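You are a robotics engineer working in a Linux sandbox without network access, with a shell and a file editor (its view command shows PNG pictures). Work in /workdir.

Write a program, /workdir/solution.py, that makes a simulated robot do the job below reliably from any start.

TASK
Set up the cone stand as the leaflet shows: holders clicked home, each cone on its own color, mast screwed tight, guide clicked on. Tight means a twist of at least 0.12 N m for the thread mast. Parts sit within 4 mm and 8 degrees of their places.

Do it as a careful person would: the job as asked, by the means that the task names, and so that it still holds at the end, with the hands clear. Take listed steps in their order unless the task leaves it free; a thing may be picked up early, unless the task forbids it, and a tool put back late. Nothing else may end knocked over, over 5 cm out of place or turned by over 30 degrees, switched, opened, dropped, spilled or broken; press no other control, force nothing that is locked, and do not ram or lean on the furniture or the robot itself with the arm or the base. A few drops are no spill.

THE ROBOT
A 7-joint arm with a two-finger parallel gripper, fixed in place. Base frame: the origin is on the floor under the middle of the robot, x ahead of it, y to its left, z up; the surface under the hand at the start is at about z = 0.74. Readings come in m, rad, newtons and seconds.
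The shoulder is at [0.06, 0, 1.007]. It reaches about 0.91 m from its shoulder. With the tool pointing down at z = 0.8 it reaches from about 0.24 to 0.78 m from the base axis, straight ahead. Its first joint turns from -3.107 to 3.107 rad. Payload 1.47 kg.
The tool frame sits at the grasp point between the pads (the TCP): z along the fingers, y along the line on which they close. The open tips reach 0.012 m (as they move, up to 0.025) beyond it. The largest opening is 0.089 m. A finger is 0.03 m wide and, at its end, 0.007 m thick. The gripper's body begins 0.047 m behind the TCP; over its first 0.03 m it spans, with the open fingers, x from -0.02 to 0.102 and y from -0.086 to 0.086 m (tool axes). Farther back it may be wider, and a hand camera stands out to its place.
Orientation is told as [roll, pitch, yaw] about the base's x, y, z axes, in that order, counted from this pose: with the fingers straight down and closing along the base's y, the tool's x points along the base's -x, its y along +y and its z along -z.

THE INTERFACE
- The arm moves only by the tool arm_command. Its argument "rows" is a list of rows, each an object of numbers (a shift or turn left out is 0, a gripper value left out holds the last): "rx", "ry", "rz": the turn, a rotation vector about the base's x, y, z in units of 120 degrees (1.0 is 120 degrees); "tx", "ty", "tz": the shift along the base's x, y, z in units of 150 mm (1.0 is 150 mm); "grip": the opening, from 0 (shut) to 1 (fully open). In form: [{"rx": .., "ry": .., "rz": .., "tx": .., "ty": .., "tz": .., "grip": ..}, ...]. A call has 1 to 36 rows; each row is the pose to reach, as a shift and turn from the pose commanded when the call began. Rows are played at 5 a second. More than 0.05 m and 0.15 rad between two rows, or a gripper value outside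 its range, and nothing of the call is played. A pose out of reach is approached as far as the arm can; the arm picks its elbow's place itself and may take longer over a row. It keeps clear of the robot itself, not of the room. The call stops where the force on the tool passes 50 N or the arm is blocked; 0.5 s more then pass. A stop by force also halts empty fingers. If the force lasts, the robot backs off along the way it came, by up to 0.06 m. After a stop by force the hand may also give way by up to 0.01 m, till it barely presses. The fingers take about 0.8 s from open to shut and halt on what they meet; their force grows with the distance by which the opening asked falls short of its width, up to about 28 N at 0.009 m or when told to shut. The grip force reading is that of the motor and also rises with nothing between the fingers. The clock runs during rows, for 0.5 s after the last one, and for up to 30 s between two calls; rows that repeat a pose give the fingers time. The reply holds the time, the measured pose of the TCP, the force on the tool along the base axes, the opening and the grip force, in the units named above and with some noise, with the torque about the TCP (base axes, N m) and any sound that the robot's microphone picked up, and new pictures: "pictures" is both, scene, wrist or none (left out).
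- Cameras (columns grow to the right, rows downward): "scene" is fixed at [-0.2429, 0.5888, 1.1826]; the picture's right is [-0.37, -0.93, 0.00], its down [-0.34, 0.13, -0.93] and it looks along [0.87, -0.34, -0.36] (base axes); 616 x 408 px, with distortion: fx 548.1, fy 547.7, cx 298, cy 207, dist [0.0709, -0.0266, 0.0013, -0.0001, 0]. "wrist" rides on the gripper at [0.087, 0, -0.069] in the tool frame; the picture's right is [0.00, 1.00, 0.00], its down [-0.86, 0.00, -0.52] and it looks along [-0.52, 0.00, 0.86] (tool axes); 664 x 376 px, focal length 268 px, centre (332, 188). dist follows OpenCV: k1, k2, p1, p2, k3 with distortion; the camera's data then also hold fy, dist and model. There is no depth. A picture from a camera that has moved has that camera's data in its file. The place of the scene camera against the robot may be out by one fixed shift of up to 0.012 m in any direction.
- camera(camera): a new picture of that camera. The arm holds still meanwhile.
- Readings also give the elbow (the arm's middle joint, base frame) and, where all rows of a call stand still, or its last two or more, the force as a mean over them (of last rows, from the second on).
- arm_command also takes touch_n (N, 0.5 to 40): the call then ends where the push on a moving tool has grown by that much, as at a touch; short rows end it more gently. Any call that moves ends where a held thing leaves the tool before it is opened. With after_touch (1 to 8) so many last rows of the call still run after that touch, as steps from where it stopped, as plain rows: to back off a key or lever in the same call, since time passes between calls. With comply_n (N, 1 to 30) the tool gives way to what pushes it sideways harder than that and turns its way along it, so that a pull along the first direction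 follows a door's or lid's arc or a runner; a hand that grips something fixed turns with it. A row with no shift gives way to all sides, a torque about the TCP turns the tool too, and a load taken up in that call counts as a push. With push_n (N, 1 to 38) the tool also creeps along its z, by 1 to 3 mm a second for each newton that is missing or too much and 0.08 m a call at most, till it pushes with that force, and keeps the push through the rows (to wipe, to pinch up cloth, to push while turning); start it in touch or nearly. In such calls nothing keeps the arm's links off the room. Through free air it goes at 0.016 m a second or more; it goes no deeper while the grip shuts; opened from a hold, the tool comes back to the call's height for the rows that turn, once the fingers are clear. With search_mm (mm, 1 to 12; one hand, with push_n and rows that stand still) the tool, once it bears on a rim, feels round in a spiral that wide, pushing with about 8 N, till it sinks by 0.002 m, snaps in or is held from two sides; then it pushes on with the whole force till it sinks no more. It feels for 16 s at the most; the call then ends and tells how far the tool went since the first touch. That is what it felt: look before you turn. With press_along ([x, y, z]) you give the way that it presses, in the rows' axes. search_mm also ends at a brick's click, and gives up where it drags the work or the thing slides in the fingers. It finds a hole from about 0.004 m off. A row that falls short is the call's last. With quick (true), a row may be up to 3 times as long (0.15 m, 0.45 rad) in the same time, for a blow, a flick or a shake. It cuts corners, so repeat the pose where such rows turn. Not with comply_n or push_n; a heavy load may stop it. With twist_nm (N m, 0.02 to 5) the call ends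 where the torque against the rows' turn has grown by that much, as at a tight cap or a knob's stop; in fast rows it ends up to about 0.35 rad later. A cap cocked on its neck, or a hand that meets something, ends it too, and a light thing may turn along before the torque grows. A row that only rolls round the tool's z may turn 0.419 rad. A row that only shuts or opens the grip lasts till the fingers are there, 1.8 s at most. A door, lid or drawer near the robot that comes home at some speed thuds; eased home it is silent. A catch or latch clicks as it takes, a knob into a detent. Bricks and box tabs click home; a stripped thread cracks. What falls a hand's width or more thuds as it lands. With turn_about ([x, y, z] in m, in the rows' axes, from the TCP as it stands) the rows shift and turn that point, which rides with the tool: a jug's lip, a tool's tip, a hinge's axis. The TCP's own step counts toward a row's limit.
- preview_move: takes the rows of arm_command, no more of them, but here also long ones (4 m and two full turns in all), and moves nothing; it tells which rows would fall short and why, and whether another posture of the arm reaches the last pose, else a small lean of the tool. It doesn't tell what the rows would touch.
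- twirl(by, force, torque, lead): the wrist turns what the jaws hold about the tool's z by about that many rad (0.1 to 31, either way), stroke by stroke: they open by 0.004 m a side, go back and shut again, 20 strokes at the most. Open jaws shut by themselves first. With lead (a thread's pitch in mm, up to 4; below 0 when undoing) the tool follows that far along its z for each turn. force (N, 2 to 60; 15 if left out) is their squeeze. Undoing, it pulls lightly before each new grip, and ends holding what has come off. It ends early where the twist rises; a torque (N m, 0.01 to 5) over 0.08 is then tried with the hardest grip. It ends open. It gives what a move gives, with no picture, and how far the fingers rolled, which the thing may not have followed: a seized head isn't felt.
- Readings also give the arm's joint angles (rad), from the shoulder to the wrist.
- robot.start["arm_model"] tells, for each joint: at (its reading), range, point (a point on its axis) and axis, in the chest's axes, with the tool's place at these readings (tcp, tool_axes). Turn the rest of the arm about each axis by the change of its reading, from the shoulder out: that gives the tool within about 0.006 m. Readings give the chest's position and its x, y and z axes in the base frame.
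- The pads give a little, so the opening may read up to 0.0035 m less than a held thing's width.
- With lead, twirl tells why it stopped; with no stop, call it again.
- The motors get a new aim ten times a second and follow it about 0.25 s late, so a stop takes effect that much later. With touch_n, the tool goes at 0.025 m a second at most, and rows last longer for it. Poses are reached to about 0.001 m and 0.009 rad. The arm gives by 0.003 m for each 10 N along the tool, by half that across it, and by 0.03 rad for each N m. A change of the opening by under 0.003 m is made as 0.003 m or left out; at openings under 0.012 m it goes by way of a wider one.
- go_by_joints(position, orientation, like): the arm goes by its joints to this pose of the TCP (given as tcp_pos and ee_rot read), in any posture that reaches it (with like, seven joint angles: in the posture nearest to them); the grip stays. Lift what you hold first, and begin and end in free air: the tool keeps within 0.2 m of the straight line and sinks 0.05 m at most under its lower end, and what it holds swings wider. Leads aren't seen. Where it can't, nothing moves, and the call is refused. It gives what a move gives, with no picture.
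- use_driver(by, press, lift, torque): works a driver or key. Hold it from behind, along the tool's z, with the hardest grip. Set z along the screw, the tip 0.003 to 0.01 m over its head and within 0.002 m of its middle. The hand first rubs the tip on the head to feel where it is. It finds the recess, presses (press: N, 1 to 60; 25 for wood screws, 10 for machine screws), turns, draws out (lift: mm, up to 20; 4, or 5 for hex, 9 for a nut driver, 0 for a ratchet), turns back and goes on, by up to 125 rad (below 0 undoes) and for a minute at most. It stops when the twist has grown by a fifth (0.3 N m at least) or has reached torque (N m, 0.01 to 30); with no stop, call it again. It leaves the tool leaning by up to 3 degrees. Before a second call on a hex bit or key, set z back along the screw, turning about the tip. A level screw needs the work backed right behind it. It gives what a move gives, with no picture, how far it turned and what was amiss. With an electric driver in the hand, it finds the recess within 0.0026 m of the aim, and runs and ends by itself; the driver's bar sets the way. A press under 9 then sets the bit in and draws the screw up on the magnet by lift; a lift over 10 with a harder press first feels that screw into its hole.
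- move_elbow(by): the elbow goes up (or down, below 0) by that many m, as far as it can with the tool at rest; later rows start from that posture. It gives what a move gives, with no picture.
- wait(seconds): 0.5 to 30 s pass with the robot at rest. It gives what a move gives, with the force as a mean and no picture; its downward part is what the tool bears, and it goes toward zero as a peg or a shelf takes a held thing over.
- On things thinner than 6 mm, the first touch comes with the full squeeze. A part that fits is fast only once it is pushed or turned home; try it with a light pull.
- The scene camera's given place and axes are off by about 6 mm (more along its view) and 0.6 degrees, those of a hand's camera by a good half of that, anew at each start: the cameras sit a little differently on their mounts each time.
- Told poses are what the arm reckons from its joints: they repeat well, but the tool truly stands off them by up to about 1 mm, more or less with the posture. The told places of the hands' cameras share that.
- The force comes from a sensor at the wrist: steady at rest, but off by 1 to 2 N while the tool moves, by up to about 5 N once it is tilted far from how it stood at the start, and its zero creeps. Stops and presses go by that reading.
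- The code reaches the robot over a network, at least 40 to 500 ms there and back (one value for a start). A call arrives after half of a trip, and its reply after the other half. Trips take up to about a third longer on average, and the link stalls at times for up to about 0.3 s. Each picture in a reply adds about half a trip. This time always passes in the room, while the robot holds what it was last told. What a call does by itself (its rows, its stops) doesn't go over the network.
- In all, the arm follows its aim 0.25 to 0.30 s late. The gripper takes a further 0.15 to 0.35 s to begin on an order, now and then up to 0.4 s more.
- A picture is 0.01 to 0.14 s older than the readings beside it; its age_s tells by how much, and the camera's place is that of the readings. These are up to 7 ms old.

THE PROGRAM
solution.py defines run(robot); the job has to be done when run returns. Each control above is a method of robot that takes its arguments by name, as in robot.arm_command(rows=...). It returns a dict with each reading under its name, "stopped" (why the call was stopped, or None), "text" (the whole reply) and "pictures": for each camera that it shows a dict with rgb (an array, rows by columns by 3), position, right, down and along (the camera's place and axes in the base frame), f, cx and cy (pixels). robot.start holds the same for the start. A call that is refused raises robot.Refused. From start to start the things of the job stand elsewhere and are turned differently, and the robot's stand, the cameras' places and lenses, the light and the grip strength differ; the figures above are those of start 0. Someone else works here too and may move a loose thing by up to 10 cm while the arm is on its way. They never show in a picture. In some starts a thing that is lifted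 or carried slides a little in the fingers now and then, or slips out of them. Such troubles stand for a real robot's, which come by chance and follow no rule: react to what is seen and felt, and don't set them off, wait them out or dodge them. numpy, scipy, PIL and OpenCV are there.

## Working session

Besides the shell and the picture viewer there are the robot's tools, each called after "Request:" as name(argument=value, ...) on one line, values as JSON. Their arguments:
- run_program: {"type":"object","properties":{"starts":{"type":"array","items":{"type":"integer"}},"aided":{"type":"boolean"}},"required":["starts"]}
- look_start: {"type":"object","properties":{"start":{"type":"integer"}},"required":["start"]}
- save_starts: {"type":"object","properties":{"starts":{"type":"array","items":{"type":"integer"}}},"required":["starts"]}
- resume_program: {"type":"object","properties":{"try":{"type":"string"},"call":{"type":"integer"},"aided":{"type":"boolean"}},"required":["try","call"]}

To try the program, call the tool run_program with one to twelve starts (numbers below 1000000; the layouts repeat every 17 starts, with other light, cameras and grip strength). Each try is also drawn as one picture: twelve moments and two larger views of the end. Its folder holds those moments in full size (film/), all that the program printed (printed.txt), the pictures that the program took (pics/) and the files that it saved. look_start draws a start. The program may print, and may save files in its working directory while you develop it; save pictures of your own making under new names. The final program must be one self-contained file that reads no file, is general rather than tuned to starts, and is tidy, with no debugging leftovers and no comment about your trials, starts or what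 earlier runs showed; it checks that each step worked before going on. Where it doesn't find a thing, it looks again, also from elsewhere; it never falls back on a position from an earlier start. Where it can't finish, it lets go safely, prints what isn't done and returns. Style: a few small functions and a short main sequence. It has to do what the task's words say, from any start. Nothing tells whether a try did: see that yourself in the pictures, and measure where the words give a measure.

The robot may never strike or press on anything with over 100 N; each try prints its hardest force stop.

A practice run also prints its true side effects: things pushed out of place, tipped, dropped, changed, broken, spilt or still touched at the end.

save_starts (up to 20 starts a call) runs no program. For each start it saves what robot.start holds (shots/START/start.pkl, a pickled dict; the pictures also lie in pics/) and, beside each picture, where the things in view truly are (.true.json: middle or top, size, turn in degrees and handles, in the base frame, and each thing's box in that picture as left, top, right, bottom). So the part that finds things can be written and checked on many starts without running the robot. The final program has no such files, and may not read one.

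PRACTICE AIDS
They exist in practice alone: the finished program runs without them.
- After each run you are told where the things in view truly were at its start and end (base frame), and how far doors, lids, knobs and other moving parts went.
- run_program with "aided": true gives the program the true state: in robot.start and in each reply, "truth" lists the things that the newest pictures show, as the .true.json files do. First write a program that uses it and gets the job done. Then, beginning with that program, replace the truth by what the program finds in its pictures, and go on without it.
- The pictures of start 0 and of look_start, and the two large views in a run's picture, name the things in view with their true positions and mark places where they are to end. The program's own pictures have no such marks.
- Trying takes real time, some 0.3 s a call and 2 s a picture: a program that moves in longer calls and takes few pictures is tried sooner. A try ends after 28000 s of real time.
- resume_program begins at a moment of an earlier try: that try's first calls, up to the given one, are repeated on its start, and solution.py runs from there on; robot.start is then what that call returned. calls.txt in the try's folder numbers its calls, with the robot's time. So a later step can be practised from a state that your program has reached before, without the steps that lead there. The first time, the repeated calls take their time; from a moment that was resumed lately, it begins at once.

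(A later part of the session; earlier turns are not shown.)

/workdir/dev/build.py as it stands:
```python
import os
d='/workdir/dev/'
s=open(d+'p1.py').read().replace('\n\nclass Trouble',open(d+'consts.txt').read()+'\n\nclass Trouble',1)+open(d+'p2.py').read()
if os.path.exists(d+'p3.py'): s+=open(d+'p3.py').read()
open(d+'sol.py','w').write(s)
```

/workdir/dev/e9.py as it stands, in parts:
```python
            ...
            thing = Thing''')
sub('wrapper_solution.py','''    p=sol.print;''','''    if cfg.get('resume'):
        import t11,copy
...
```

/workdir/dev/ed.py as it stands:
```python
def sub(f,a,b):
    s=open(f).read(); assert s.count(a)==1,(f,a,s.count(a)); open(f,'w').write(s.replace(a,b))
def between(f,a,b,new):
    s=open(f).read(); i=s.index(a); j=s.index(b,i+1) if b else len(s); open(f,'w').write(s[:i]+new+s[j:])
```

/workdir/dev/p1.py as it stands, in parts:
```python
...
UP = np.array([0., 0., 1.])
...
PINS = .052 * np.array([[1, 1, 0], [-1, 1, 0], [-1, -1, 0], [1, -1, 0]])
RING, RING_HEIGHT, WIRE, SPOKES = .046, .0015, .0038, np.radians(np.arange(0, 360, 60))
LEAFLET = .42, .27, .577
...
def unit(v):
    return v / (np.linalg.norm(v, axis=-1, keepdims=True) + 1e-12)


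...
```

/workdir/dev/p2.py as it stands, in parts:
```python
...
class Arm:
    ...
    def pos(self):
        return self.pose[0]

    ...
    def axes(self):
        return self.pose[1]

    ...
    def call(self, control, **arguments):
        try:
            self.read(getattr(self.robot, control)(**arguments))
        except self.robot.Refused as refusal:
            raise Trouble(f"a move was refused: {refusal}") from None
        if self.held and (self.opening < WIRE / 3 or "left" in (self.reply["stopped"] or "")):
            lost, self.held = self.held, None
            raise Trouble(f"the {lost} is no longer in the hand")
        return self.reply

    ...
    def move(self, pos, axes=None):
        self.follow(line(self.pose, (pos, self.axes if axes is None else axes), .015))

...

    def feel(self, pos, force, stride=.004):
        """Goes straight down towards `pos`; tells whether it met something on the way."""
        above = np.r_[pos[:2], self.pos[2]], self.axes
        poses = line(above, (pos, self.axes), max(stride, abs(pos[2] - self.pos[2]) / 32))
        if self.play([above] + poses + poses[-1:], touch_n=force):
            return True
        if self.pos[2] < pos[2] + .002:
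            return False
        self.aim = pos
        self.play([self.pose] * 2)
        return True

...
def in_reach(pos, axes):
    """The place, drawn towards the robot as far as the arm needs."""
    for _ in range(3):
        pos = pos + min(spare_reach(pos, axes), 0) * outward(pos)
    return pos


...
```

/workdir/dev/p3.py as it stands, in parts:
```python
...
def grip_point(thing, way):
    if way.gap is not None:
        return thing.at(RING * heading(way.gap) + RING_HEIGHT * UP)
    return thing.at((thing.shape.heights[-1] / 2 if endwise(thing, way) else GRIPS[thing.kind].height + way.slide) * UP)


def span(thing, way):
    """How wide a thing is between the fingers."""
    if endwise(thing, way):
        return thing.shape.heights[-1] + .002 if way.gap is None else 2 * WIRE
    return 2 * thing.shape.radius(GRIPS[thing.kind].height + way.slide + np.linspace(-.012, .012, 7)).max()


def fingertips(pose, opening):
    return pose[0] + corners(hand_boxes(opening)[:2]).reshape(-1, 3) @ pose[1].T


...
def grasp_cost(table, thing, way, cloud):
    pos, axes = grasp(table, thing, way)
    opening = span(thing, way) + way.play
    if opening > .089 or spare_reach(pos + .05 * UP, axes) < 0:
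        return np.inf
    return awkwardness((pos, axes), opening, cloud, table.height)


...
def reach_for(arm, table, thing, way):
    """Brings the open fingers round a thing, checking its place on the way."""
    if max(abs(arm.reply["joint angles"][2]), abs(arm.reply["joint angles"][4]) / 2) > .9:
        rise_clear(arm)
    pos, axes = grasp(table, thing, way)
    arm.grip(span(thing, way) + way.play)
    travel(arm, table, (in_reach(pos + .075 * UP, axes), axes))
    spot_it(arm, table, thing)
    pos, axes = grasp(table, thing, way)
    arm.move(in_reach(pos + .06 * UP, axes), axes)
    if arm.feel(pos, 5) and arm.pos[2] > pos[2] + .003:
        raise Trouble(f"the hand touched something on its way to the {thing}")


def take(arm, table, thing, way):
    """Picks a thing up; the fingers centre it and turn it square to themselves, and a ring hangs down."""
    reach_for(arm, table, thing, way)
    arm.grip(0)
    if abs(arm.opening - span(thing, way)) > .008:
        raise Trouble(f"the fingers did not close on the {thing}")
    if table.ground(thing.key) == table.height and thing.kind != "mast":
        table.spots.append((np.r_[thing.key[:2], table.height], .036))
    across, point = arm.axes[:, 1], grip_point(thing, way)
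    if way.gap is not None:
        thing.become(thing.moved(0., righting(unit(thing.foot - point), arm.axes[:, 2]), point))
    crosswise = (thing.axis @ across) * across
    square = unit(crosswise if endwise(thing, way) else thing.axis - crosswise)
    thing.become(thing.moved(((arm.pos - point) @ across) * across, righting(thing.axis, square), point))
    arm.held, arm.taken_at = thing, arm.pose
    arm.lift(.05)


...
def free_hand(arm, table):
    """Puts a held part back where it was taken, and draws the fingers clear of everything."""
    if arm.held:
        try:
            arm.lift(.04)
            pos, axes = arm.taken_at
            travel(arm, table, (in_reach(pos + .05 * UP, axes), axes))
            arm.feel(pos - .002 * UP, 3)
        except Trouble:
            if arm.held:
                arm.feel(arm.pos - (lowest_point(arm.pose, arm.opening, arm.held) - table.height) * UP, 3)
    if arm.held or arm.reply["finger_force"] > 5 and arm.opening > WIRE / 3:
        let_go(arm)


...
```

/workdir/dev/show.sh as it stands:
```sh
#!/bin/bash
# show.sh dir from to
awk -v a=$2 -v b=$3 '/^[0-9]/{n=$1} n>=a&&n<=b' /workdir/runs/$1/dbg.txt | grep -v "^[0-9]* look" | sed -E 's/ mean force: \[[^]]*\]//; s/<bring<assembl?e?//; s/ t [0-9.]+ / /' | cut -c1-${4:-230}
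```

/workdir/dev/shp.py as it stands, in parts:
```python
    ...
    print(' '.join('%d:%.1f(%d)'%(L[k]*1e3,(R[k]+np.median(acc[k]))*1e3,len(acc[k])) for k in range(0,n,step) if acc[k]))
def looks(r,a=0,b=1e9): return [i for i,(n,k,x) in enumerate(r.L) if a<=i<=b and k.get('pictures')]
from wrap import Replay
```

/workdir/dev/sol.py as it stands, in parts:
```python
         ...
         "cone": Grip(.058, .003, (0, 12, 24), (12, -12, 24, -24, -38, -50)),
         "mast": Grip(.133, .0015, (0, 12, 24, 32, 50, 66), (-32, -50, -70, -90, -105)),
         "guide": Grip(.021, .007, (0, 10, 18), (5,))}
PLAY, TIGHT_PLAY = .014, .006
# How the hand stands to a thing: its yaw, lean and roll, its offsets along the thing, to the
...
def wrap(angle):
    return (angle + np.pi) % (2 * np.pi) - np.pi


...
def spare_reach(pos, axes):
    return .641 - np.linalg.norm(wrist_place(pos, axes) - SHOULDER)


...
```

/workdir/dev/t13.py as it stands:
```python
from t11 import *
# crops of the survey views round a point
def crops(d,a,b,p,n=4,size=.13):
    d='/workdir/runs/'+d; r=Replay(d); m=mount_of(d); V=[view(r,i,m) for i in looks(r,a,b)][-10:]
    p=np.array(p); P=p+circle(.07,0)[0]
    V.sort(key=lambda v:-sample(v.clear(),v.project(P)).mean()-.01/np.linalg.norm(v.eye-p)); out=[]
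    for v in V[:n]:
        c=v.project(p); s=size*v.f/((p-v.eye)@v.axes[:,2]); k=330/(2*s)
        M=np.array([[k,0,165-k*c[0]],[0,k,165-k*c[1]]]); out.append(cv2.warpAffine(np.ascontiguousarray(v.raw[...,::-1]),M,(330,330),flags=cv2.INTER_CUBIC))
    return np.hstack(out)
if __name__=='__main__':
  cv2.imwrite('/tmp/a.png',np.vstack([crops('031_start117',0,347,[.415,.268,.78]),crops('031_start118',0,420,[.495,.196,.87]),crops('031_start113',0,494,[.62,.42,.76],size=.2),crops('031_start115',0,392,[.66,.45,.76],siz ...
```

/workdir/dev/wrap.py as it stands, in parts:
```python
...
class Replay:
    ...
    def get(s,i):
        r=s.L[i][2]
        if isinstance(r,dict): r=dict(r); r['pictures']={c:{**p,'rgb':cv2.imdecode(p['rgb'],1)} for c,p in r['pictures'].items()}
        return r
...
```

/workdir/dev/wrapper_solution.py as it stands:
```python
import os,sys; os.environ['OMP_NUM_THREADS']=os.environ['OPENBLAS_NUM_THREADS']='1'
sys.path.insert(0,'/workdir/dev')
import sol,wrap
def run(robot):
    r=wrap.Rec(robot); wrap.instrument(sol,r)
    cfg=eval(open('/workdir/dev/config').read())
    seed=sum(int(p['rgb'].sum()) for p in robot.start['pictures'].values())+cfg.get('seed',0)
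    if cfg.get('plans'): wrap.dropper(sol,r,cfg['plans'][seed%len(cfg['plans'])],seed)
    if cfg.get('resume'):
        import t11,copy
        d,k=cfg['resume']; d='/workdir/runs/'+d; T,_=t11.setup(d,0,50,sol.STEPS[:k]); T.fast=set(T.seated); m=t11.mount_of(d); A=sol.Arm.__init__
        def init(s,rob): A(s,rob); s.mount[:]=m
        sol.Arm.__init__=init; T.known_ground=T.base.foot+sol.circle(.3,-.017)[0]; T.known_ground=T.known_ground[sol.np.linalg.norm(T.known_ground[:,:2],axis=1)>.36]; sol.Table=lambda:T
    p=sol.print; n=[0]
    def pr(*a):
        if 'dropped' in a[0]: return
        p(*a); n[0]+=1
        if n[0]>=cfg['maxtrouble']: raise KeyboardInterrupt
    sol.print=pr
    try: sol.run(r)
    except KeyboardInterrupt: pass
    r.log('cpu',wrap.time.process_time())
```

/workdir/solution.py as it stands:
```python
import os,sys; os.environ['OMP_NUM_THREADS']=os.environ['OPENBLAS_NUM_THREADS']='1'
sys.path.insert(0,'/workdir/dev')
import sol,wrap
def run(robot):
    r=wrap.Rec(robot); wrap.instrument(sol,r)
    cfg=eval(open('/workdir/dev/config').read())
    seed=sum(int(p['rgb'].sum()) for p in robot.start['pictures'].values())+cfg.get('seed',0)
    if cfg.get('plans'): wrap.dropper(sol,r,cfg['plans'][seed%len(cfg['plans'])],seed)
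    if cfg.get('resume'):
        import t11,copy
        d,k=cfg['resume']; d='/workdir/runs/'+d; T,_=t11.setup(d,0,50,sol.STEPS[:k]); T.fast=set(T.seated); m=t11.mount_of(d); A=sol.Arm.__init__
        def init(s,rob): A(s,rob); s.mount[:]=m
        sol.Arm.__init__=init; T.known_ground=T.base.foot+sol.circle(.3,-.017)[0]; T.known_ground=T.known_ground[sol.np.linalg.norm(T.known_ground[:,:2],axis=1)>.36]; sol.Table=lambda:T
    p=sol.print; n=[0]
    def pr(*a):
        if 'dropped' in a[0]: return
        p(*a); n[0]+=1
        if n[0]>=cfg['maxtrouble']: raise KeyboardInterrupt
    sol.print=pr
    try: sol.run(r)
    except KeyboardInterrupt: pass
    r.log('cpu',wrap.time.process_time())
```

```bash
cd /workdir/dev; ./show.sh 035_start113 37 44 210; echo; ./show.sh 035_start113 76 118 210 | grep -v "fit sits .* cone"; python3 - <<'E'
from shp import *
r=Replay('/workdir/runs/035_start113'); ims=[]; L=looks(r,77,120); print(L)
for i in [looks(r,0,43)[-1]]+L[:5]:
    im=np.ascontiguousarray(r.get(i)['pictures']['wrist']['rgb'][...,::-1]); cv2.putText(im,str(i),(5,15),0,.5,(0,0,255),1); ims.append(im)
cv2.imwrite('/tmp/a.png',np.vstack([np.hstack(ims[k:k+2]) for k in (0,2,4)]))
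E
```

```text
37 travel<reach_for<take<turn_over<assemble 27  [0.6183, 0.3591, 0.993] F [-1.1, 0.8, 1.3] w 0.014 0.0 q357 [ 0.4  0.3 -0.2] stops so far: 1
38 travel<reach_for<take<turn_over<assemble 8  [0.619, 0.3588, 0.8589] F [-0.8, 0.4, 1.3] w 0.014 0.1 q357 [ 0.4  0.3 -0.4] stops so far: 1
    fit spot_it guide [0.5997 0.4044 0.7677] d [ 0.7 -0.5 -0.8] turn 1.2 tilt 148.3 q 0.77
40 move<reach_for<take<turn_over<assemble 4  [0.619, 0.3582, 0.844] F [-1.3, 0.9, 1.1] w 0.014 0.1 q357 [ 0.4  0.3 -0.4] stops so far: 1
41 feel<reach_for<take<turn_over<assemble 18 {'touch_n': 5} [0.6192, 0.3578, 0.784] F [-1.3, 0.3, 1.2] w 0.014 0.0 q357 [ 0.4  0.3 -0.4] stops so far: 1
42 grip<take<turn_over<assemble 2  [0.6192, 0.3577, 0.7842] F [-1.6, 0.5, 1.1] w 0.0 22.8 q357 [ 0.4  0.3 -0.4] stops so far: 1
43 move<lift<take<turn_over<assemble 6  [0.6191, 0.3575, 0.8342] F [-1.5, 0.8, 0.9] w 0.0 22.4 q357 [ 0.4  0.3 -0.4] stops so far: 1
  PRINT Looking again: the guide is no longer in the hand.

76 travel<survey 14  [0.1281, 0.3539, 1.0604] F [-0.9, 0.7, 1.0] w 0.0 22.5 q357 [ 0.6  0.6 -0.5] stops so far: 1
    fit measure_base base [0.3425 0.3427 0.7578] d [-0.1  0.1  0. ] turn 0.0 tilt 0.0 q 0.90
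    fit sits mast [0.3428 0.3419 0.7575] d [ 0.3 -0.8 -0.8] turn 0.3 tilt 0.3 q 0.76
  SURVEY None cpu 4 mount [-0.0034  0.0047 -0.0042  0.0016  0.0008  0.002 ] [('cone', 'blue'), ('cone', 'green'), ('cone', 'red'), ('cone', 'yellow'), ('holder', 'blue'), ('holder', 'green'), ('holder', 'red'),
      guide [0.606 0.413 0.751] 147
78 grip<reach_for<take<turn_over<assemble 2  [0.1279, 0.3532, 1.0603] F [-1.0, 0.7, 1.0] w 0.014 0.0 q357 [ 0.5  0.6 -0.5] stops so far: 1
80 travel<reach_for<take<turn_over<assemble 27  [0.5743, 0.4444, 0.9627] F [0.6, 1.7, 1.3] w 0.014 0.1 q357 [ 0.8 -1.1  0.9] stops so far: 1
81 travel<reach_for<take<turn_over<assemble 6  [0.5743, 0.4449, 0.8663] F [0.2, 1.5, 1.1] w 0.014 0.1 q357 [ 0.7 -1.2  1. ] stops so far: 1
    fit spot_it guide [0.6002 0.4038 0.7674] d [-0.1  0.2 -0.7] turn 0.5 tilt 147.8 q 0.72
83 move<reach_for<take<turn_over<assemble 4  [0.572, 0.4442, 0.8499] F [0.4, 1.5, 1.2] w 0.014 0.0 q357 [ 0.7 -1.2  1. ] stops so far: 1
84 feel<reach_for<take<turn_over<assemble 18 {'touch_n': 5} [0.5724, 0.4436, 0.789] F [0.5, 1.4, 1.4] w 0.014 0.0 q357 [ 0.7 -1.3  1.1] stops so far: 1
85 grip<take<turn_over<assemble 2  [0.5723, 0.4435, 0.789] F [-0.1, 0.8, 1.2] w 0.0064 26.9 q357 [ 0.7 -1.3  1.1] stops so far: 1
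86 move<lift<take<turn_over<assemble 6  [0.5728, 0.4435, 0.8395] F [0.3, 1.6, 0.3] w 0.0064 27.8 q357 [ 0.7 -1.2  1.1] stops so far: 1
88 travel<turn_over<assemble 27  [0.4711, 0.4381, 0.8971] F [-1.9, 0.8, 0.1] w 0.004 25.5 q357 [ 1.3 -0.5  0. ] stops so far: 1
89 travel<turn_over<assemble 4  [0.4707, 0.4382, 0.8527] F [-1.6, 0.6, 0.3] w 0.004 25.8 q357 [ 1.3 -0.6  0. ] stops so far: 1
90 feel<turn_over<assemble 28 {'touch_n': 3} [0.4714, 0.4385, 0.8304] F [-1.5, 0.5, -0.2] w 0.004 25.9 q357 [ 1.2 -0.6 -0. ] stops so far: 1 stopped in row 19: TOUCH
91 grip<let_go<turn_over<assemble 2  [0.4717, 0.4384, 0.8306] F [-1.6, 0.5, 0.5] w 0.018 0.1 q357 [ 1.2 -0.6 -0. ] stops so far: 1
92 move<let_go<turn_over<assemble 7  [0.4789, 0.4146, 0.8965] F [-1.8, 0.8, 0.7] w 0.018 0.2 q357 [ 1.4 -0.5 -0. ] stops so far: 1
94 rise_clear<reach_for<take 14  [0.4789, 0.4144, 1.0806] F [-1.7, 0.6, 0.7] w 0.018 0.1 q357 [ 1.6 -0.3  0.1] stops so far: 1
95 jump<rise_clear<reach_for<take 0  [0.4007, 0.3374, 1.0605] F [-1.1, 1.2, 1.5] w 0.018 0.1 q357 [ 0.5  0.4 -0.3] stops so far: 1
96 grip<reach_for<take 2  [0.4008, 0.3377, 1.0603] F [-1.1, 1.2, 1.7] w 0.0308 0.0 q357 [ 0.5  0.3 -0.3] stops so far: 1
98 travel<reach_for<take 22  [0.4794, 0.4647, 0.8489] F [0.4, 0.6, 0.9] w 0.0308 0.0 q357 [ 0.6 -0.4  0.1] stops so far: 1
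    fit spot_it guide [0.4855 0.4587 0.7405] d [ 5.3 -6.  -0.3] turn 0.3 tilt 0.3 q 0.72
100 move<reach_for<take 4  [0.4853, 0.4591, 0.8335] F [0.4, 0.3, 0.9] w 0.0308 0.2 q357 [ 0.6 -0.5  0. ] stops so far: 1
101 feel<reach_for<take 18 {'touch_n': 5} [0.4855, 0.4588, 0.773] F [0.5, 0.4, 0.5] w 0.0308 0.0 q357 [ 0.5 -0.5  0.1] stops so far: 1
102 grip<take 2  [0.4855, 0.4588, 0.7731] F [0.3, 0.5, 0.6] w 0.018 28.2 q357 [ 0.5 -0.5  0.1] stops so far: 1
103 move<lift<take 6  [0.485, 0.4588, 0.8231] F [0.0, 0.3, 0.1] w 0.018 27.4 q357 [ 0.6 -0.5  0. ] stops so far: 1
105 travel 20  [0.3425, 0.3425, 0.9939] F [0.5, 0.7, 0.0] w 0.018 28.0 q357 [0.7 0.1 0.1] stops so far: 1
    fit measure_held guide [0.3432 0.3429 0.9604] d [ 0.7  0.3 -0.8] turn 0.6 tilt 0.5 q 0.84
    fit measure_base base [0.3425 0.3424 0.7578] d [ 0.  -0.3  0. ] turn 0.0 tilt 0.0 q 0.92
107 move<line_up<insert 4  [0.3424, 0.3414, 0.9761] F [0.4, 0.7, 0.0] w 0.018 27.4 q357 [0.7 0.1 0.1] stops so far: 1
    fit measure_held guide [0.3431 0.3421 0.9428] d [-0.2  0.2 -0.1] turn 0.1 tilt 0.6 q 0.88
    fit measure_base base [0.3426 0.3425 0.7578] d [0.1 0.1 0. ] turn 0.0 tilt 0.0 q 0.93
109 feel<insert 19 {'touch_n': 15} [0.3431, 0.3428, 0.9676] F [0.3, 0.7, 0.2] w 0.018 27.1 q357 [0.7 0.1 0.2] stops so far: 1 stopped in row 15: TOUCH
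110 move<lift<insert 3  [0.3424, 0.3425, 0.9762] F [0.5, 0.2, 0.1] w 0.018 27.9 q357 [0.7 0.1 0.2] stops so far: 1
    fit measure_held guide [0.3426 0.3422 0.9411] d [-0.6 -0.8 -1.6] turn 1.2 tilt 1.0 q 0.59
    fit measure_base base [0.3426 0.3424 0.7578] d [ 0. -0.  0.] turn 0.0 tilt 0.0 q 0.96
112 feel<insert 18 {'touch_n': 15} [0.3426, 0.3428, 0.9627] F [0.1, 0.1, 0.8] w 0.018 27.3 q357 [0.7 0.1 0.2] stops so far: 1 stopped in row 17: TOUCH
113 feel<press 30 {'touch_n': 28} [0.3426, 0.3429, 0.962] F [-0.6, -0.5, 1.0] w 0.018 27.5 q357 [0.7 0.1 0.2] stops so far: 1 stopped in row 15: TOUCH
114 feel<press 35 {'touch_n': 36} [0.3427, 0.3426, 0.9518] F [-0.7, -1.1, 1.7] w 0.0176 27.8 q357 [0.7 0.1 0.2] heard: snap stops so far: 1 stopped in row 25: TOUCH
115 grip<let_go 2  [0.343, 0.3426, 0.9515] F [1.6, -0.2, 2.2] w 0.0316 0.1 q357 [0.7 0.1 0.2] stops so far: 1
116 move<let_go 7  [0.3429, 0.3422, 1.021] F [0.6, 0.6, 0.6] w 0.032 0.1 q357 [0.7 0.1 0.1] stops so far: 1
    fit sits guide [0.3425 0.3422 0.9228] d [-0.1 -0.3  0. ] turn 1.0 tilt 1.0 q 0.82
[77, 82, 99, 106, 108, 111, 117]
```

View /tmp/a.png

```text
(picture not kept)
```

```bash
cd /workdir/dev; cat > e11.py <<'E'
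from ed import *
sub('p2.py','''    def feel(self, pos, force, stride=.004):
        """Goes straight down towards `pos`; tells whether it met something on the way."""
        above = np.r_[pos[:2], self.pos[2]], self.axes
''','''    def feel(self, pos, force, stride=.004, back=UP):
        """Goes down onto `pos` from the direction `back`; tells whether it met something on the way."""
        above = pos + (self.pos[2] - pos[2]) / back[2] * back, self.axes
''')
sub('p3.py','''    arm.move(in_reach(pos + .06 * UP, axes), axes)
    if arm.feel(pos, 5) and''','''    back = unit(UP - axes[2, 1] * axes[:, 1])
    arm.move(in_reach(pos + .06 * back, axes), axes)
    if arm.feel(pos, 5, back=back) and''')
sub('p3.py','if abs(arm.opening - span(thing, way)) > .008:','if abs(arm.opening - span(thing, way)) > .008 or arm.opening < SHUT:')
sub('p3.py','arm.opening > WIRE / 3:','arm.opening > SHUT:')
sub('p2.py','self.opening < WIRE / 3 or','self.opening < SHUT or')
sub('consts.txt','PLAY, TIGHT_PLAY = .014, .006','PLAY, TIGHT_PLAY, SHUT = .014, .006, .0015')
sub('p3.py','if way.gap is None else 2 * WIRE','if way.gap is None else RING_SPAN')
sub('p1.py','RING, RING_HEIGHT, WIRE, SPOKES = .046, .0015, .0038,','RING, RING_HEIGHT, RING_SPAN, SPOKES = .046, .0015, .008,')
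E
python3 e11.py; python3 build.py; echo "{'maxtrouble':6,'resume':('031_start112',8)}" > config; grep -n "grip<travel" ../runs/031_start11[2569]/dbg.txt | cut -c1-70
```

```text
../runs/031_start112/dbg.txt:574:381 grip<travel<bring<assemble 2  t 8
../runs/031_start115/dbg.txt:528:358 grip<travel<bring<assemble 2  t 7
../runs/031_start116/dbg.txt:456:296 grip<travel<bring<assemble 2  t 7
../runs/031_start119/dbg.txt:465:307 grip<travel<bring<assemble 2  t 7
```

Request:
resume_program(try="031_start112", call=381)

```text
start 112: the program ran to its end; ended at 1523 s after 335 calls; force stops 0; side effects: none; picture: runs/036_start112/film.png
truly, at the start (base frame, m): cone stand base middle [0.596, 0.294, 0.765], turned 138.0 degrees; yellow serger cone middle [0.645, 0.112, 0.787], turned -19.0 degrees; green serger cone middle [0.811, 0.215, 0.787], turned -133.0 degrees; red serger cone middle [0.467, 0.444, 0.787], turned 75.0 degrees; blue serger cone middle [0.53, 0.137, 0.787], turned -105.0 degrees; thread mast middle [0.849, 0.115, 0.835], turned -148.0 degrees; thread guide middle [0.754, -0.01, 0.754], turned 38.0 degrees; cone holder middle [0.358, 0.27, 0.755], turned 128.0 degrees; cone holder middle [0.511, 0.539, 0.755], turned 111.0 degrees; cone holder middle [0.411, 0.496, 0.755], turned 51.0 degrees; cone holder middle [0.607, 0.019, 0.755], turned -130.0 degrees
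truly, at the end (base frame, m): cone stand base middle [0.596, 0.294, 0.765], turned 138.0 degrees; yellow serger cone middle [0.704, 0.16, 0.787], turned -17.0 degrees; green serger cone middle [0.56, 0.128, 0.787], turned -142.0 degrees; red serger cone middle [0.432, 0.24, 0.787], turned 63.0 degrees; blue serger cone middle [0.448, 0.4, 0.787], turned -68.0 degrees; thread mast middle [0.598, 0.316, 0.766], turned 50.0 degrees; thread guide middle [0.754, -0.01, 0.754], turned 38.0 degrees; cone holder middle [0.592, 0.368, 0.777], turned -172.0 degrees; cone holder middle [0.601, 0.221, 0.777], turned 173.0 degrees; cone holder middle [0.67, 0.299, 0.777], turned -172.0 degrees; cone holder middle [0.523, 0.29, 0.778], turned 174.0 degrees
[107] Looking again: the blue cone is no longer in the hand.
[177] Looking again: the green cone is no longer in the hand.
[233] Looking again: the mast is no longer in the hand.
[267] Looking again: the hand cannot get at the mast.
[301] Looking again: the hand cannot get at the mast.
[335] Looking again: the hand cannot get at the mast.
```

```bash
cd /workdir/dev; ./show.sh 036_start112 100 108 260 | grep -v "fit "; echo; ./show.sh 036_start112 172 178 260| grep -v "fit "; echo;  ./show.sh 036_start112 208 234 260 | grep -v "fit sits"; grep "^      mast" ../runs/036_start112/dbg.txt; python3 - <<'E'
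from t13 import *
r=Replay('/workdir/runs/036_start112'); i=looks(r,0,233)[-1]
im=np.ascontiguousarray(r.get(i)['pictures']['wrist']['rgb'][...,::-1])
cv2.imwrite('/tmp/a.png',np.vstack([np.pad(im,((0,0),(0,1320-664),(0,0))),crops('036_start112',0,211,[.596,.294,.76]),crops('036_start112',0,267,[.596,.294,.76])]))
E
```

```text
100 grip<reach_for<take<turn_over<assemble 2  [0.512, 0.4483, 0.8801] F [0.0, 0.4, -0.4] w 0.0616 0.0 q357 [ 0.6 -0.4  0.2]
102 travel<reach_for<take<turn_over<assemble 7  [0.5118, 0.4481, 0.8858] F [0.1, 0.6, -0.3] w 0.0616 0.0 q357 [ 0.6 -0.4  0.2]
104 move<reach_for<take<turn_over<assemble 4  [0.5117, 0.449, 0.8709] F [-0.2, 0.6, -0.5] w 0.0616 0.0 q357 [ 0.6 -0.5  0.2]
105 feel<reach_for<take<turn_over<assemble 18 {'touch_n': 5} [0.5112, 0.4487, 0.8103] F [-0.2, 0.5, -0.4] w 0.0616 0.1 q357 [ 0.6 -0.5  0.3]
106 grip<take<turn_over<assemble 2  [0.5112, 0.4487, 0.8104] F [-0.1, 0.6, -0.1] w 0.0444 27.4 q357 [ 0.6 -0.5  0.3]
107 move<lift<take<turn_over<assemble 6  [0.511, 0.4484, 0.8604] F [-0.1, 0.6, -0.2] w 0.0328 0.8 q357 [ 0.6 -0.4  0.2] stopped in row 5: the held thing left the tool; the commanded pose is now the measured one
  PRINT Looking again: the blue cone is no longer in the hand.

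172 move<reach_for<take<turn_over<assemble 4  [0.6, 0.223, 0.8876] F [0.0, 0.4, -0.1] w 0.06 0.0 q357 [ 0.4 -0.2  0.3]
173 feel<reach_for<take<turn_over<assemble 18 {'touch_n': 5} [0.6, 0.2229, 0.8272] F [-0.1, 0.5, -0.2] w 0.06 0.1 q357 [ 0.4 -0.2  0.3]
174 grip<take<turn_over<assemble 2  [0.6002, 0.2227, 0.8276] F [0.0, 0.5, -0.1] w 0.0456 28.3 q357 [ 0.4 -0.2  0.3]
175 move<lift<take<turn_over<assemble 6  [0.6003, 0.2228, 0.8773] F [0.0, 0.5, -0.8] w 0.0456 27.5 q357 [ 0.4 -0.2  0.3]
177 travel<turn_over<assemble 14  [0.5775, 0.196, 0.9029] F [0.0, 0.4, -0.2] w 0.0244 1.6 q357 [ 0.4 -0.2  0.2] stopped in row 5: the held thing left the tool; the commanded pose is now the measured one
  PRINT Looking again: the green cone is no longer in the hand.

210 travel<survey 13  [0.206, 0.3293, 1.0601] F [-0.2, 0.8, 0.2] w 0.0 22.5 q357 [ 0.5  0.5 -0.5]
    fit measure_base base [0.596  0.2961 0.7578] d [-0.2  0.1  0. ] turn 0.0 tilt 0.0 q 0.90
  SURVEY None cpu 2 mount [-0.0016 -0.0014 -0.0071  0.002   0.0017 -0.0046] [('cone', 'green'), ('holder', 'blue'), ('holder', 'green'), ('holder', 'red'), ('holder', 'yellow')] leaflet [0.7492 0.5034 0.8758] spots 393
      guide [ 0.754 -0.009  0.761] 0
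      red cone [0.432 0.242 0.775] 0
      blue cone [0.448 0.402 0.776] 0
      mast [0.561 0.346 0.769] 87
      yellow cone [0.704 0.161 0.775] 0
212 grip<reach_for<take<turn_over<assemble 2  [0.206, 0.3293, 1.06] F [-0.2, 0.7, 0.3] w 0.0612 0.0 q357 [ 0.5  0.5 -0.5]
214 travel<reach_for<take<turn_over<assemble 27  [0.6, 0.2226, 0.9255] F [-0.1, 0.5, -0.2] w 0.0612 0.0 q357 [ 0.6 -0.3  0.3]
215 travel<reach_for<take<turn_over<assemble 3  [0.6004, 0.2232, 0.9028] F [0.2, 0.5, -0.2] w 0.0612 0.0 q357 [ 0.6 -0.3  0.3]
    fit spot_it green cone [0.5993 0.2226 0.7576] d [-1.  -0.1 -0.2] turn 0.1 tilt 0.1 q 0.86
217 move<reach_for<take<turn_over<assemble 4  [0.5992, 0.2226, 0.8877] F [0.0, 0.5, -0.2] w 0.0612 0.1 q357 [ 0.5 -0.3  0.3]
218 feel<reach_for<take<turn_over<assemble 18 {'touch_n': 5} [0.5997, 0.2225, 0.8274] F [0.2, 0.6, -0.2] w 0.0612 0.0 q357 [ 0.5 -0.3  0.4]
219 grip<take<turn_over<assemble 2  [0.5996, 0.2226, 0.8274] F [0.0, 0.6, -0.2] w 0.044 27.6 q357 [ 0.5 -0.3  0.4]
220 move<lift<take<turn_over<assemble 6  [0.5993, 0.2225, 0.8777] F [0.1, 0.6, -0.9] w 0.044 27.2 q357 [ 0.6 -0.3  0.3]
222 travel<turn_over<assemble 13  [0.5608, 0.1285, 0.8406] F [-0.1, 0.6, -0.8] w 0.044 27.3 q357 [ 0.5 -0.2  0.2]
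223 feel<turn_over<assemble 28 {'touch_n': 3} [0.5616, 0.1286, 0.818] F [-0.2, 0.4, 0.1] w 0.0428 23.9 q357 [ 0.5 -0.3  0.2] stopped in row 19: TOUCH
224 grip<let_go<turn_over<assemble 2  [0.5607, 0.1283, 0.8183] F [0.2, 0.5, -0.4] w 0.0568 0.1 q357 [ 0.5 -0.3  0.2]
225 move<let_go<turn_over<assemble 7  [0.5607, 0.1275, 0.8884] F [0.1, 0.6, -0.3] w 0.0572 0.1 q357 [ 0.5 -0.2  0.1]
226 grip<reach_for<take<turn_over<assemble 2  [0.5607, 0.1276, 0.8883] F [0.1, 0.5, -0.4] w 0.0152 0.1 q357 [ 0.5 -0.2  0.1]
228 travel<reach_for<take<turn_over<assemble 24  [0.628, 0.2885, 0.8639] F [-0.5, 0.8, -0.1] w 0.0152 0.0 q357 [ 0.2 -0.5  1.7]
    fit spot_it mast [0.6662 0.2623 0.7626] d [-0.5 -0.3  0.2] turn 0.1 tilt 87.3 q 0.84
230 move<reach_for<take<turn_over<assemble 4  [0.6132, 0.2739, 0.8454] F [-0.4, 0.7, 0.0] w 0.0152 0.1 q357 [ 0.2 -0.5  1.7]
231 feel<reach_for<take<turn_over<assemble 17 {'touch_n': 5} [0.628, 0.2882, 0.7889] F [-0.6, 0.6, 0.0] w 0.0152 0.1 q357 [ 0.2 -0.6  1.8]
232 grip<take<turn_over<assemble 2  [0.6286, 0.2886, 0.7904] F [0.0, 1.4, 2.5] w 0.0096 28.4 q357 [ 0.2 -0.6  1.8]
233 move<lift<take<turn_over<assemble 6  [0.6283, 0.2881, 0.8211] F [-0.7, 0.8, 0.0] w 0.0 21.1 q357 [ 0.2 -0.5  1.7] stopped in row 3: the held thing left the tool; the commanded pose is now the measured one
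  PRINT Looking again: the mast is no longer in the hand.
      mast [0.561 0.346 0.769] 86
      mast [0.561 0.346 0.769] 85
      mast [0.561 0.346 0.769] 87
      mast [0.562 0.346 0.769] 79
      mast [0.562 0.346 0.77 ] 86
      mast [0.562 0.346 0.769] 82
```

View /tmp/a.png

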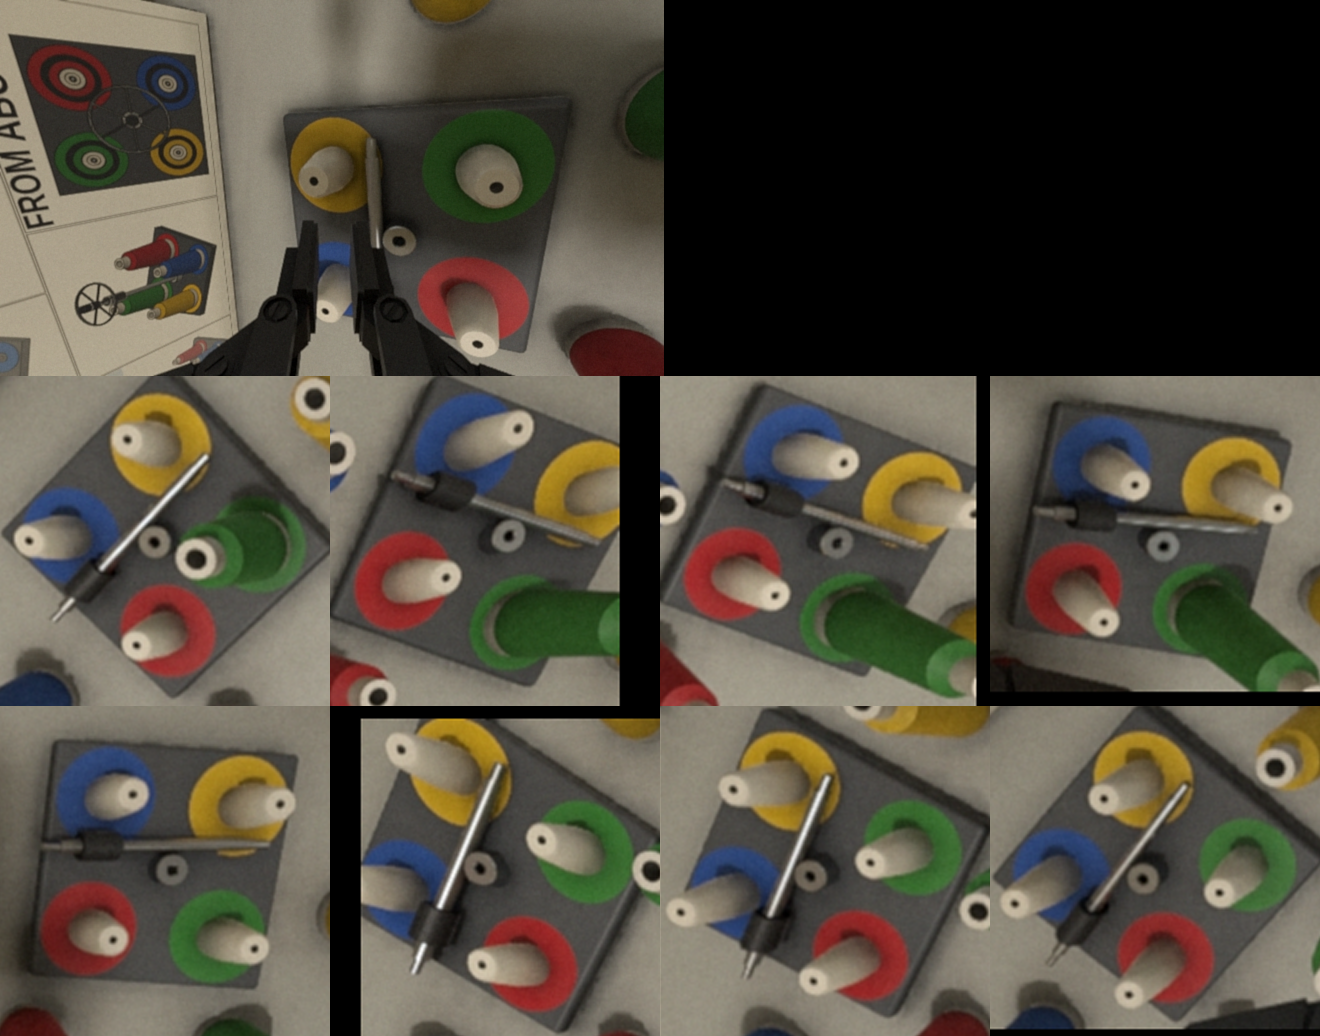

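```bash
cd /workdir/dev; cat > e12.py <<'E'
from ed import *
sub('consts.txt','(-32, -50, -70, -90, -105)','(31, -32, -50, -70, -90, -105)')
sub('p3.py','''    if opening > .089 or spare_reach(pos + .05 * UP, axes) < 0:''','''    higher_tip = fingertips((pos, axes), span(thing, way))[:, 2].reshape(2, -1).min(1).max()
    if opening > .089 or higher_tip > grip_point(thing, way)[2] - .002 or spare_reach(pos + .05 * UP, axes) < 0:''')
E
python3 e12.py; python3 build.py; python3 t14.py 112 115 116 119 113 122 | cut -c1-170 | grep -v "s guide\|s mast"
```

```text
112 415
     next mast on plate True ()
     move mast Grasp(yaw=3.141592653589793, lean=0.2, roll=0, slide=0.031, shift=0.0, rise=0, play=0.014, gap=None) 0.9s
115 392
     next mast on plate False ()
     move mast Grasp(yaw=3.141592653589793, lean=0.4, roll=0.35, slide=0.031, shift=0.0, rise=0, play=0.014, gap=None) 0.1s
116 330
     next mast on plate True ()
     move mast Grasp(yaw=0.0, lean=-0.2, roll=0, slide=0.031, shift=0.0, rise=0.008, play=0.014, gap=None) 0.6s
119 343
     next mast on plate True ()
     move blue cone Grasp(yaw=np.float64(0.7853981633974483), lean=0.2, roll=0, slide=0.0, shift=0.0, rise=0, play=0.014, gap=None) 2.0s
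     move mast Grasp(yaw=-0.2, lean=0.4, roll=0, slide=0.0, shift=0.0, rise=0, play=0.014, gap=None) 2.7s
113 494
     next guide on plate False ()
     move guide Grasp(yaw=1.5707963267948966, lean=0.4, roll=0.35, slide=0.0, shift=0.0, rise=0.0, play=0.006, gap=np.float64(4.71238898038469)) 0.0s
113 528
     next guide on plate False ()
     move guide Grasp(yaw=1.5707963267948966, lean=0.4, roll=0.35, slide=0.0, shift=0.0, rise=0.0, play=0.006, gap=np.float64(4.71238898038469)) 0.0s
122 465
     next guide on plate True ()
     move guide Grasp(yaw=-1.5707963267948966, lean=-0.2, roll=-0.35, slide=0.0, shift=0.0, rise=0.0, play=0.006, gap=np.float64(3.665191429188092)) 0.0s
```

Request:
resume_program(try="031_start112", call=381)

```text
start 112: the program ran to its end; ended at 1681 s after 371 calls; force stops 0; side effects: none; picture: runs/037_start112/film.png
truly, at the start (base frame, m): cone stand base middle [0.596, 0.294, 0.765], turned 138.0 degrees; yellow serger cone middle [0.645, 0.112, 0.787], turned -19.0 degrees; green serger cone middle [0.811, 0.215, 0.787], turned -133.0 degrees; red serger cone middle [0.467, 0.444, 0.787], turned 75.0 degrees; blue serger cone middle [0.53, 0.137, 0.787], turned -105.0 degrees; thread mast middle [0.849, 0.115, 0.835], turned -148.0 degrees; thread guide middle [0.754, -0.01, 0.754], turned 38.0 degrees; cone holder middle [0.358, 0.27, 0.755], turned 128.0 degrees; cone holder middle [0.511, 0.539, 0.755], turned 111.0 degrees; cone holder middle [0.411, 0.496, 0.755], turned 51.0 degrees; cone holder middle [0.607, 0.019, 0.755], turned -130.0 degrees
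truly, at the end (base frame, m): cone stand base middle [0.596, 0.294, 0.765], turned 138.0 degrees; yellow serger cone middle [0.67, 0.3, 0.804], turned -13.0 degrees; green serger cone middle [0.6, 0.222, 0.804], turned -148.0 degrees; red serger cone middle [0.523, 0.291, 0.804], turned 63.0 degrees; blue serger cone middle [0.593, 0.369, 0.804], turned -88.0 degrees; thread mast middle [0.596, 0.294, 0.847], turned -73.0 degrees; thread guide middle [0.596, 0.294, 0.936], turned 76.0 degrees
[42] Looking again: the fingers did not close on the mast.
[86] Looking again: the fingers did not close on the mast.
[130] Looking again: the fingers did not close on the mast.
[173] Looking again: the hand touched something on its way to the mast.
[214] Looking again: the hand touched something on its way to the mast.
[371] The cone stand is set up.
```

```bash
cd /workdir/dev; ./show.sh 037_start112 0 250 200 | grep -E "spot_it|feel|grip<take|PRINT|^      mast|lift<take"
```

```text
      mast [0.561 0.346 0.769] 86
    fit spot_it mast [0.6669 0.2601 0.7618] d [-0.5 -3.   0.4] turn 0.9 tilt 86.6 q 0.64
41 feel<reach_for<take<turn_over<assemble 18 {'touch_n': 5} [0.5379, 0.365, 0.7867] F [0.1, 0.1, -0.2] w 0.024 0.0 q357 [ 0.7 -0.9  1.9]
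42 grip<take<turn_over<assemble 2  [0.5379, 0.365, 0.7868] F [0.2, 0.3, -0.1] w 0.0212 27.8 q357 [ 0.7 -0.9  1.9]
  PRINT Looking again: the fingers did not close on the mast.
      mast [0.562 0.346 0.769] 85
    fit spot_it mast [0.6666 0.2608 0.7578] d [-0.4 -2.   0.2] turn 0.6 tilt 85.0 q 0.73
85 feel<reach_for<take<turn_over<assemble 17 {'touch_n': 5} [0.5378, 0.3659, 0.7866] F [0.1, 0.5, -0.2] w 0.024 0.0 q357 [ 0.6 -0.8  1.9]
86 grip<take<turn_over<assemble 2  [0.5378, 0.3659, 0.7867] F [0.1, 0.4, -0.1] w 0.0212 28.0 q357 [ 0.6 -0.8  1.9]
  PRINT Looking again: the fingers did not close on the mast.
      mast [0.561 0.347 0.77 ] 89
    fit spot_it mast [0.6667 0.2605 0.7686] d [-0.1 -2.2 -0.4] turn 0.5 tilt 89.6 q 0.60
129 feel<reach_for<take<turn_over<assemble 17 {'touch_n': 5} [0.5372, 0.3655, 0.7865] F [-0.4, 0.7, -0.5] w 0.024 0.0 q357 [ 0.6 -0.8  1.9]
130 grip<take<turn_over<assemble 2  [0.5373, 0.3653, 0.7864] F [-0.3, 0.6, -0.5] w 0.0212 27.6 q357 [ 0.6 -0.8  1.9]
  PRINT Looking again: the fingers did not close on the mast.
      mast [0.562 0.346 0.769] 83
    fit spot_it mast [0.6661 0.2613 0.7527] d [-0.5 -0.6  0.4] turn 0.3 tilt 82.9 q 0.67
173 feel<reach_for<take<turn_over<assemble 18 {'touch_n': 5} [0.5384, 0.3655, 0.7961] F [-0.4, 0.5, 0.0] w 0.0164 1.4 q357 [ 0.6 -0.8  1.9] stopped in row 18: TOUCH
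  PRINT Looking again: the hand touched something on its way to the mast.
      mast [0.562 0.346 0.768] 82
    fit spot_it mast [0.6672 0.2622 0.7505] d [1.5 0.2 0.6] turn 0.6 tilt 82.1 q 0.66
214 feel<reach_for<take<turn_over<assemble 18 {'touch_n': 5} [0.5378, 0.3651, 0.7961] F [-0.2, 0.6, 0.2] w 0.0164 1.3 q357 [ 0.6 -0.8  1.8] stopped in row 18: TOUCH
  PRINT Looking again: the hand touched something on its way to the mast.
      mast [0.563 0.346 0.768] 82
```

```bash
cd /workdir/dev; sed -i 's/(31, -32, -50/(38, -32, -50/' consts.txt; python3 build.py; python3 - <<'E'
from ed import *
sub('wrapper_solution.py',"d,k=cfg['resume'];","d,k=min(cfg['resume'],key=lambda o:sol.np.linalg.norm(sol.np.array(wrap.Replay('/workdir/runs/'+o[0]).L[o[2]][2]['tcp_pos'])-robot.start['tcp_pos']))[:2];")
E
cp wrapper_solution.py ../solution.py; echo "{'maxtrouble':6,'resume':[('031_start115',8,358),('031_start116',8,296),('031_start119',8,307),('031_start122',9,431),('031_start112',8,381),('031_start123',8,360)]}" > config; grep "grip<travel" ../runs/031_start123/dbg.txt | cut -c1-50
```

```text
360 grip<travel<bring<assemble 2  t 948.5 [0.4207,
```

Request:
resume_program(try="031_start115", call=358)

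```text
start 115: the program ran to its end; ended at 1183 s after 151 calls; force stops 0; side effects: none; picture: runs/038_start115/film.png
truly, at the start (base frame, m): cone stand base middle [0.51, 0.366, 0.765], turned -54.0 degrees; yellow serger cone middle [0.701, 0.411, 0.787], turned -172.0 degrees; green serger cone middle [0.582, 0.075, 0.787], turned -132.0 degrees; red serger cone middle [0.383, 0.609, 0.787], turned 147.0 degrees; blue serger cone middle [0.327, 0.466, 0.787], turned 73.0 degrees; thread mast middle [0.809, 0.26, 0.835], turned -157.0 degrees; thread guide middle [0.605, 0.209, 0.754], turned 140.0 degrees; cone holder middle [0.466, 0.189, 0.755], turned -22.0 degrees; cone holder middle [0.284, 0.349, 0.755], turned -29.0 degrees; cone holder middle [0.239, 0.522, 0.755], turned -22.0 degrees; cone holder middle [0.743, 0.175, 0.755], turned -22.0 degrees
truly, at the end (base frame, m): cone stand base middle [0.51, 0.366, 0.765], turned -54.0 degrees; yellow serger cone middle [0.437, 0.377, 0.804], turned -157.0 degrees; green serger cone middle [0.522, 0.438, 0.804], turned -103.0 degrees; red serger cone middle [0.583, 0.352, 0.804], turned 121.0 degrees; blue serger cone middle [0.498, 0.293, 0.804], turned 45.0 degrees; thread mast middle [0.51, 0.366, 0.847], turned 23.0 degrees; thread guide middle [0.51, 0.366, 0.936], turned -177.0 degrees
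[151] The cone stand is set up.
```

Request:
resume_program(try="031_start116", call=296)

```text
start 116: the program ran to its end; ended at 1222 s after 183 calls; force stops 0; side effects: none; picture: runs/039_start116/film.png
truly, at the start (base frame, m): cone stand base middle [0.428, 0.262, 0.765], turned -46.0 degrees; yellow serger cone middle [0.746, 0.127, 0.787], turned 101.0 degrees; green serger cone middle [0.652, 0.032, 0.787], turned 149.0 degrees; red serger cone middle [0.184, 0.365, 0.787], turned -98.0 degrees; blue serger cone middle [0.36, 0.442, 0.787], turned -164.0 degrees; thread mast middle [0.602, 0.108, 0.835], turned -124.0 degrees; thread guide middle [0.683, 0.214, 0.754], turned -140.0 degrees; cone holder middle [0.339, 0.155, 0.755], turned -61.0 degrees; cone holder middle [0.262, 0.224, 0.755], turned -5.0 degrees; cone holder middle [0.598, 0.35, 0.755], turned -31.0 degrees; cone holder middle [0.466, 0.001, 0.755], turned -31.0 degrees
truly, at the end (base frame, m): cone stand base middle [0.427, 0.261, 0.765], turned -46.0 degrees; yellow serger cone middle [0.353, 0.262, 0.804], turned 130.0 degrees; green serger cone middle [0.429, 0.336, 0.804], turned -152.0 degrees; red serger cone middle [0.501, 0.261, 0.804], turned -143.0 degrees; blue serger cone middle [0.426, 0.188, 0.804], turned 166.0 degrees; thread mast middle [0.427, 0.261, 0.847], turned -166.0 degrees; thread guide middle [0.427, 0.261, 0.936], turned -108.0 degrees
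[183] The cone stand is set up.
```

Request:
resume_program(try="031_start119", call=307)

```text
start 119: the program ran to its end; ended at 1204 s after 180 calls; force stops 0; side effects: none; picture: runs/040_start119/film.png
truly, at the start (base frame, m): cone stand base middle [0.548, 0.424, 0.765], turned 133.0 degrees; yellow serger cone middle [0.717, 0.081, 0.787], turned 8.0 degrees; green serger cone middle [0.529, 0.145, 0.787], turned 119.0 degrees; red serger cone middle [0.32, 0.515, 0.787], turned 33.0 degrees; blue serger cone middle [0.519, 0.617, 0.787], turned 47.0 degrees; thread mast middle [0.66, 0.158, 0.835], turned -114.0 degrees; thread guide middle [0.681, 0.299, 0.754], turned -131.0 degrees; cone holder middle [0.356, 0.299, 0.755], turned 129.0 degrees; cone holder middle [0.384, 0.348, 0.755], turned -132.0 degrees; cone holder middle [0.388, 0.219, 0.755], turned 137.0 degrees; cone holder middle [0.577, 0.239, 0.755], turned -55.0 degrees
truly, at the end (base frame, m): cone stand base middle [0.548, 0.424, 0.765], turned 133.0 degrees; yellow serger cone middle [0.623, 0.421, 0.804], turned -36.0 degrees; green serger cone middle [0.546, 0.351, 0.804], turned 119.0 degrees; red serger cone middle [0.475, 0.428, 0.804], turned 19.0 degrees; blue serger cone middle [0.551, 0.497, 0.804], turned 26.0 degrees; thread mast middle [0.548, 0.424, 0.847], turned 148.0 degrees; thread guide middle [0.548, 0.424, 0.936], turned -105.0 degrees
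[180] The cone stand is set up.
```

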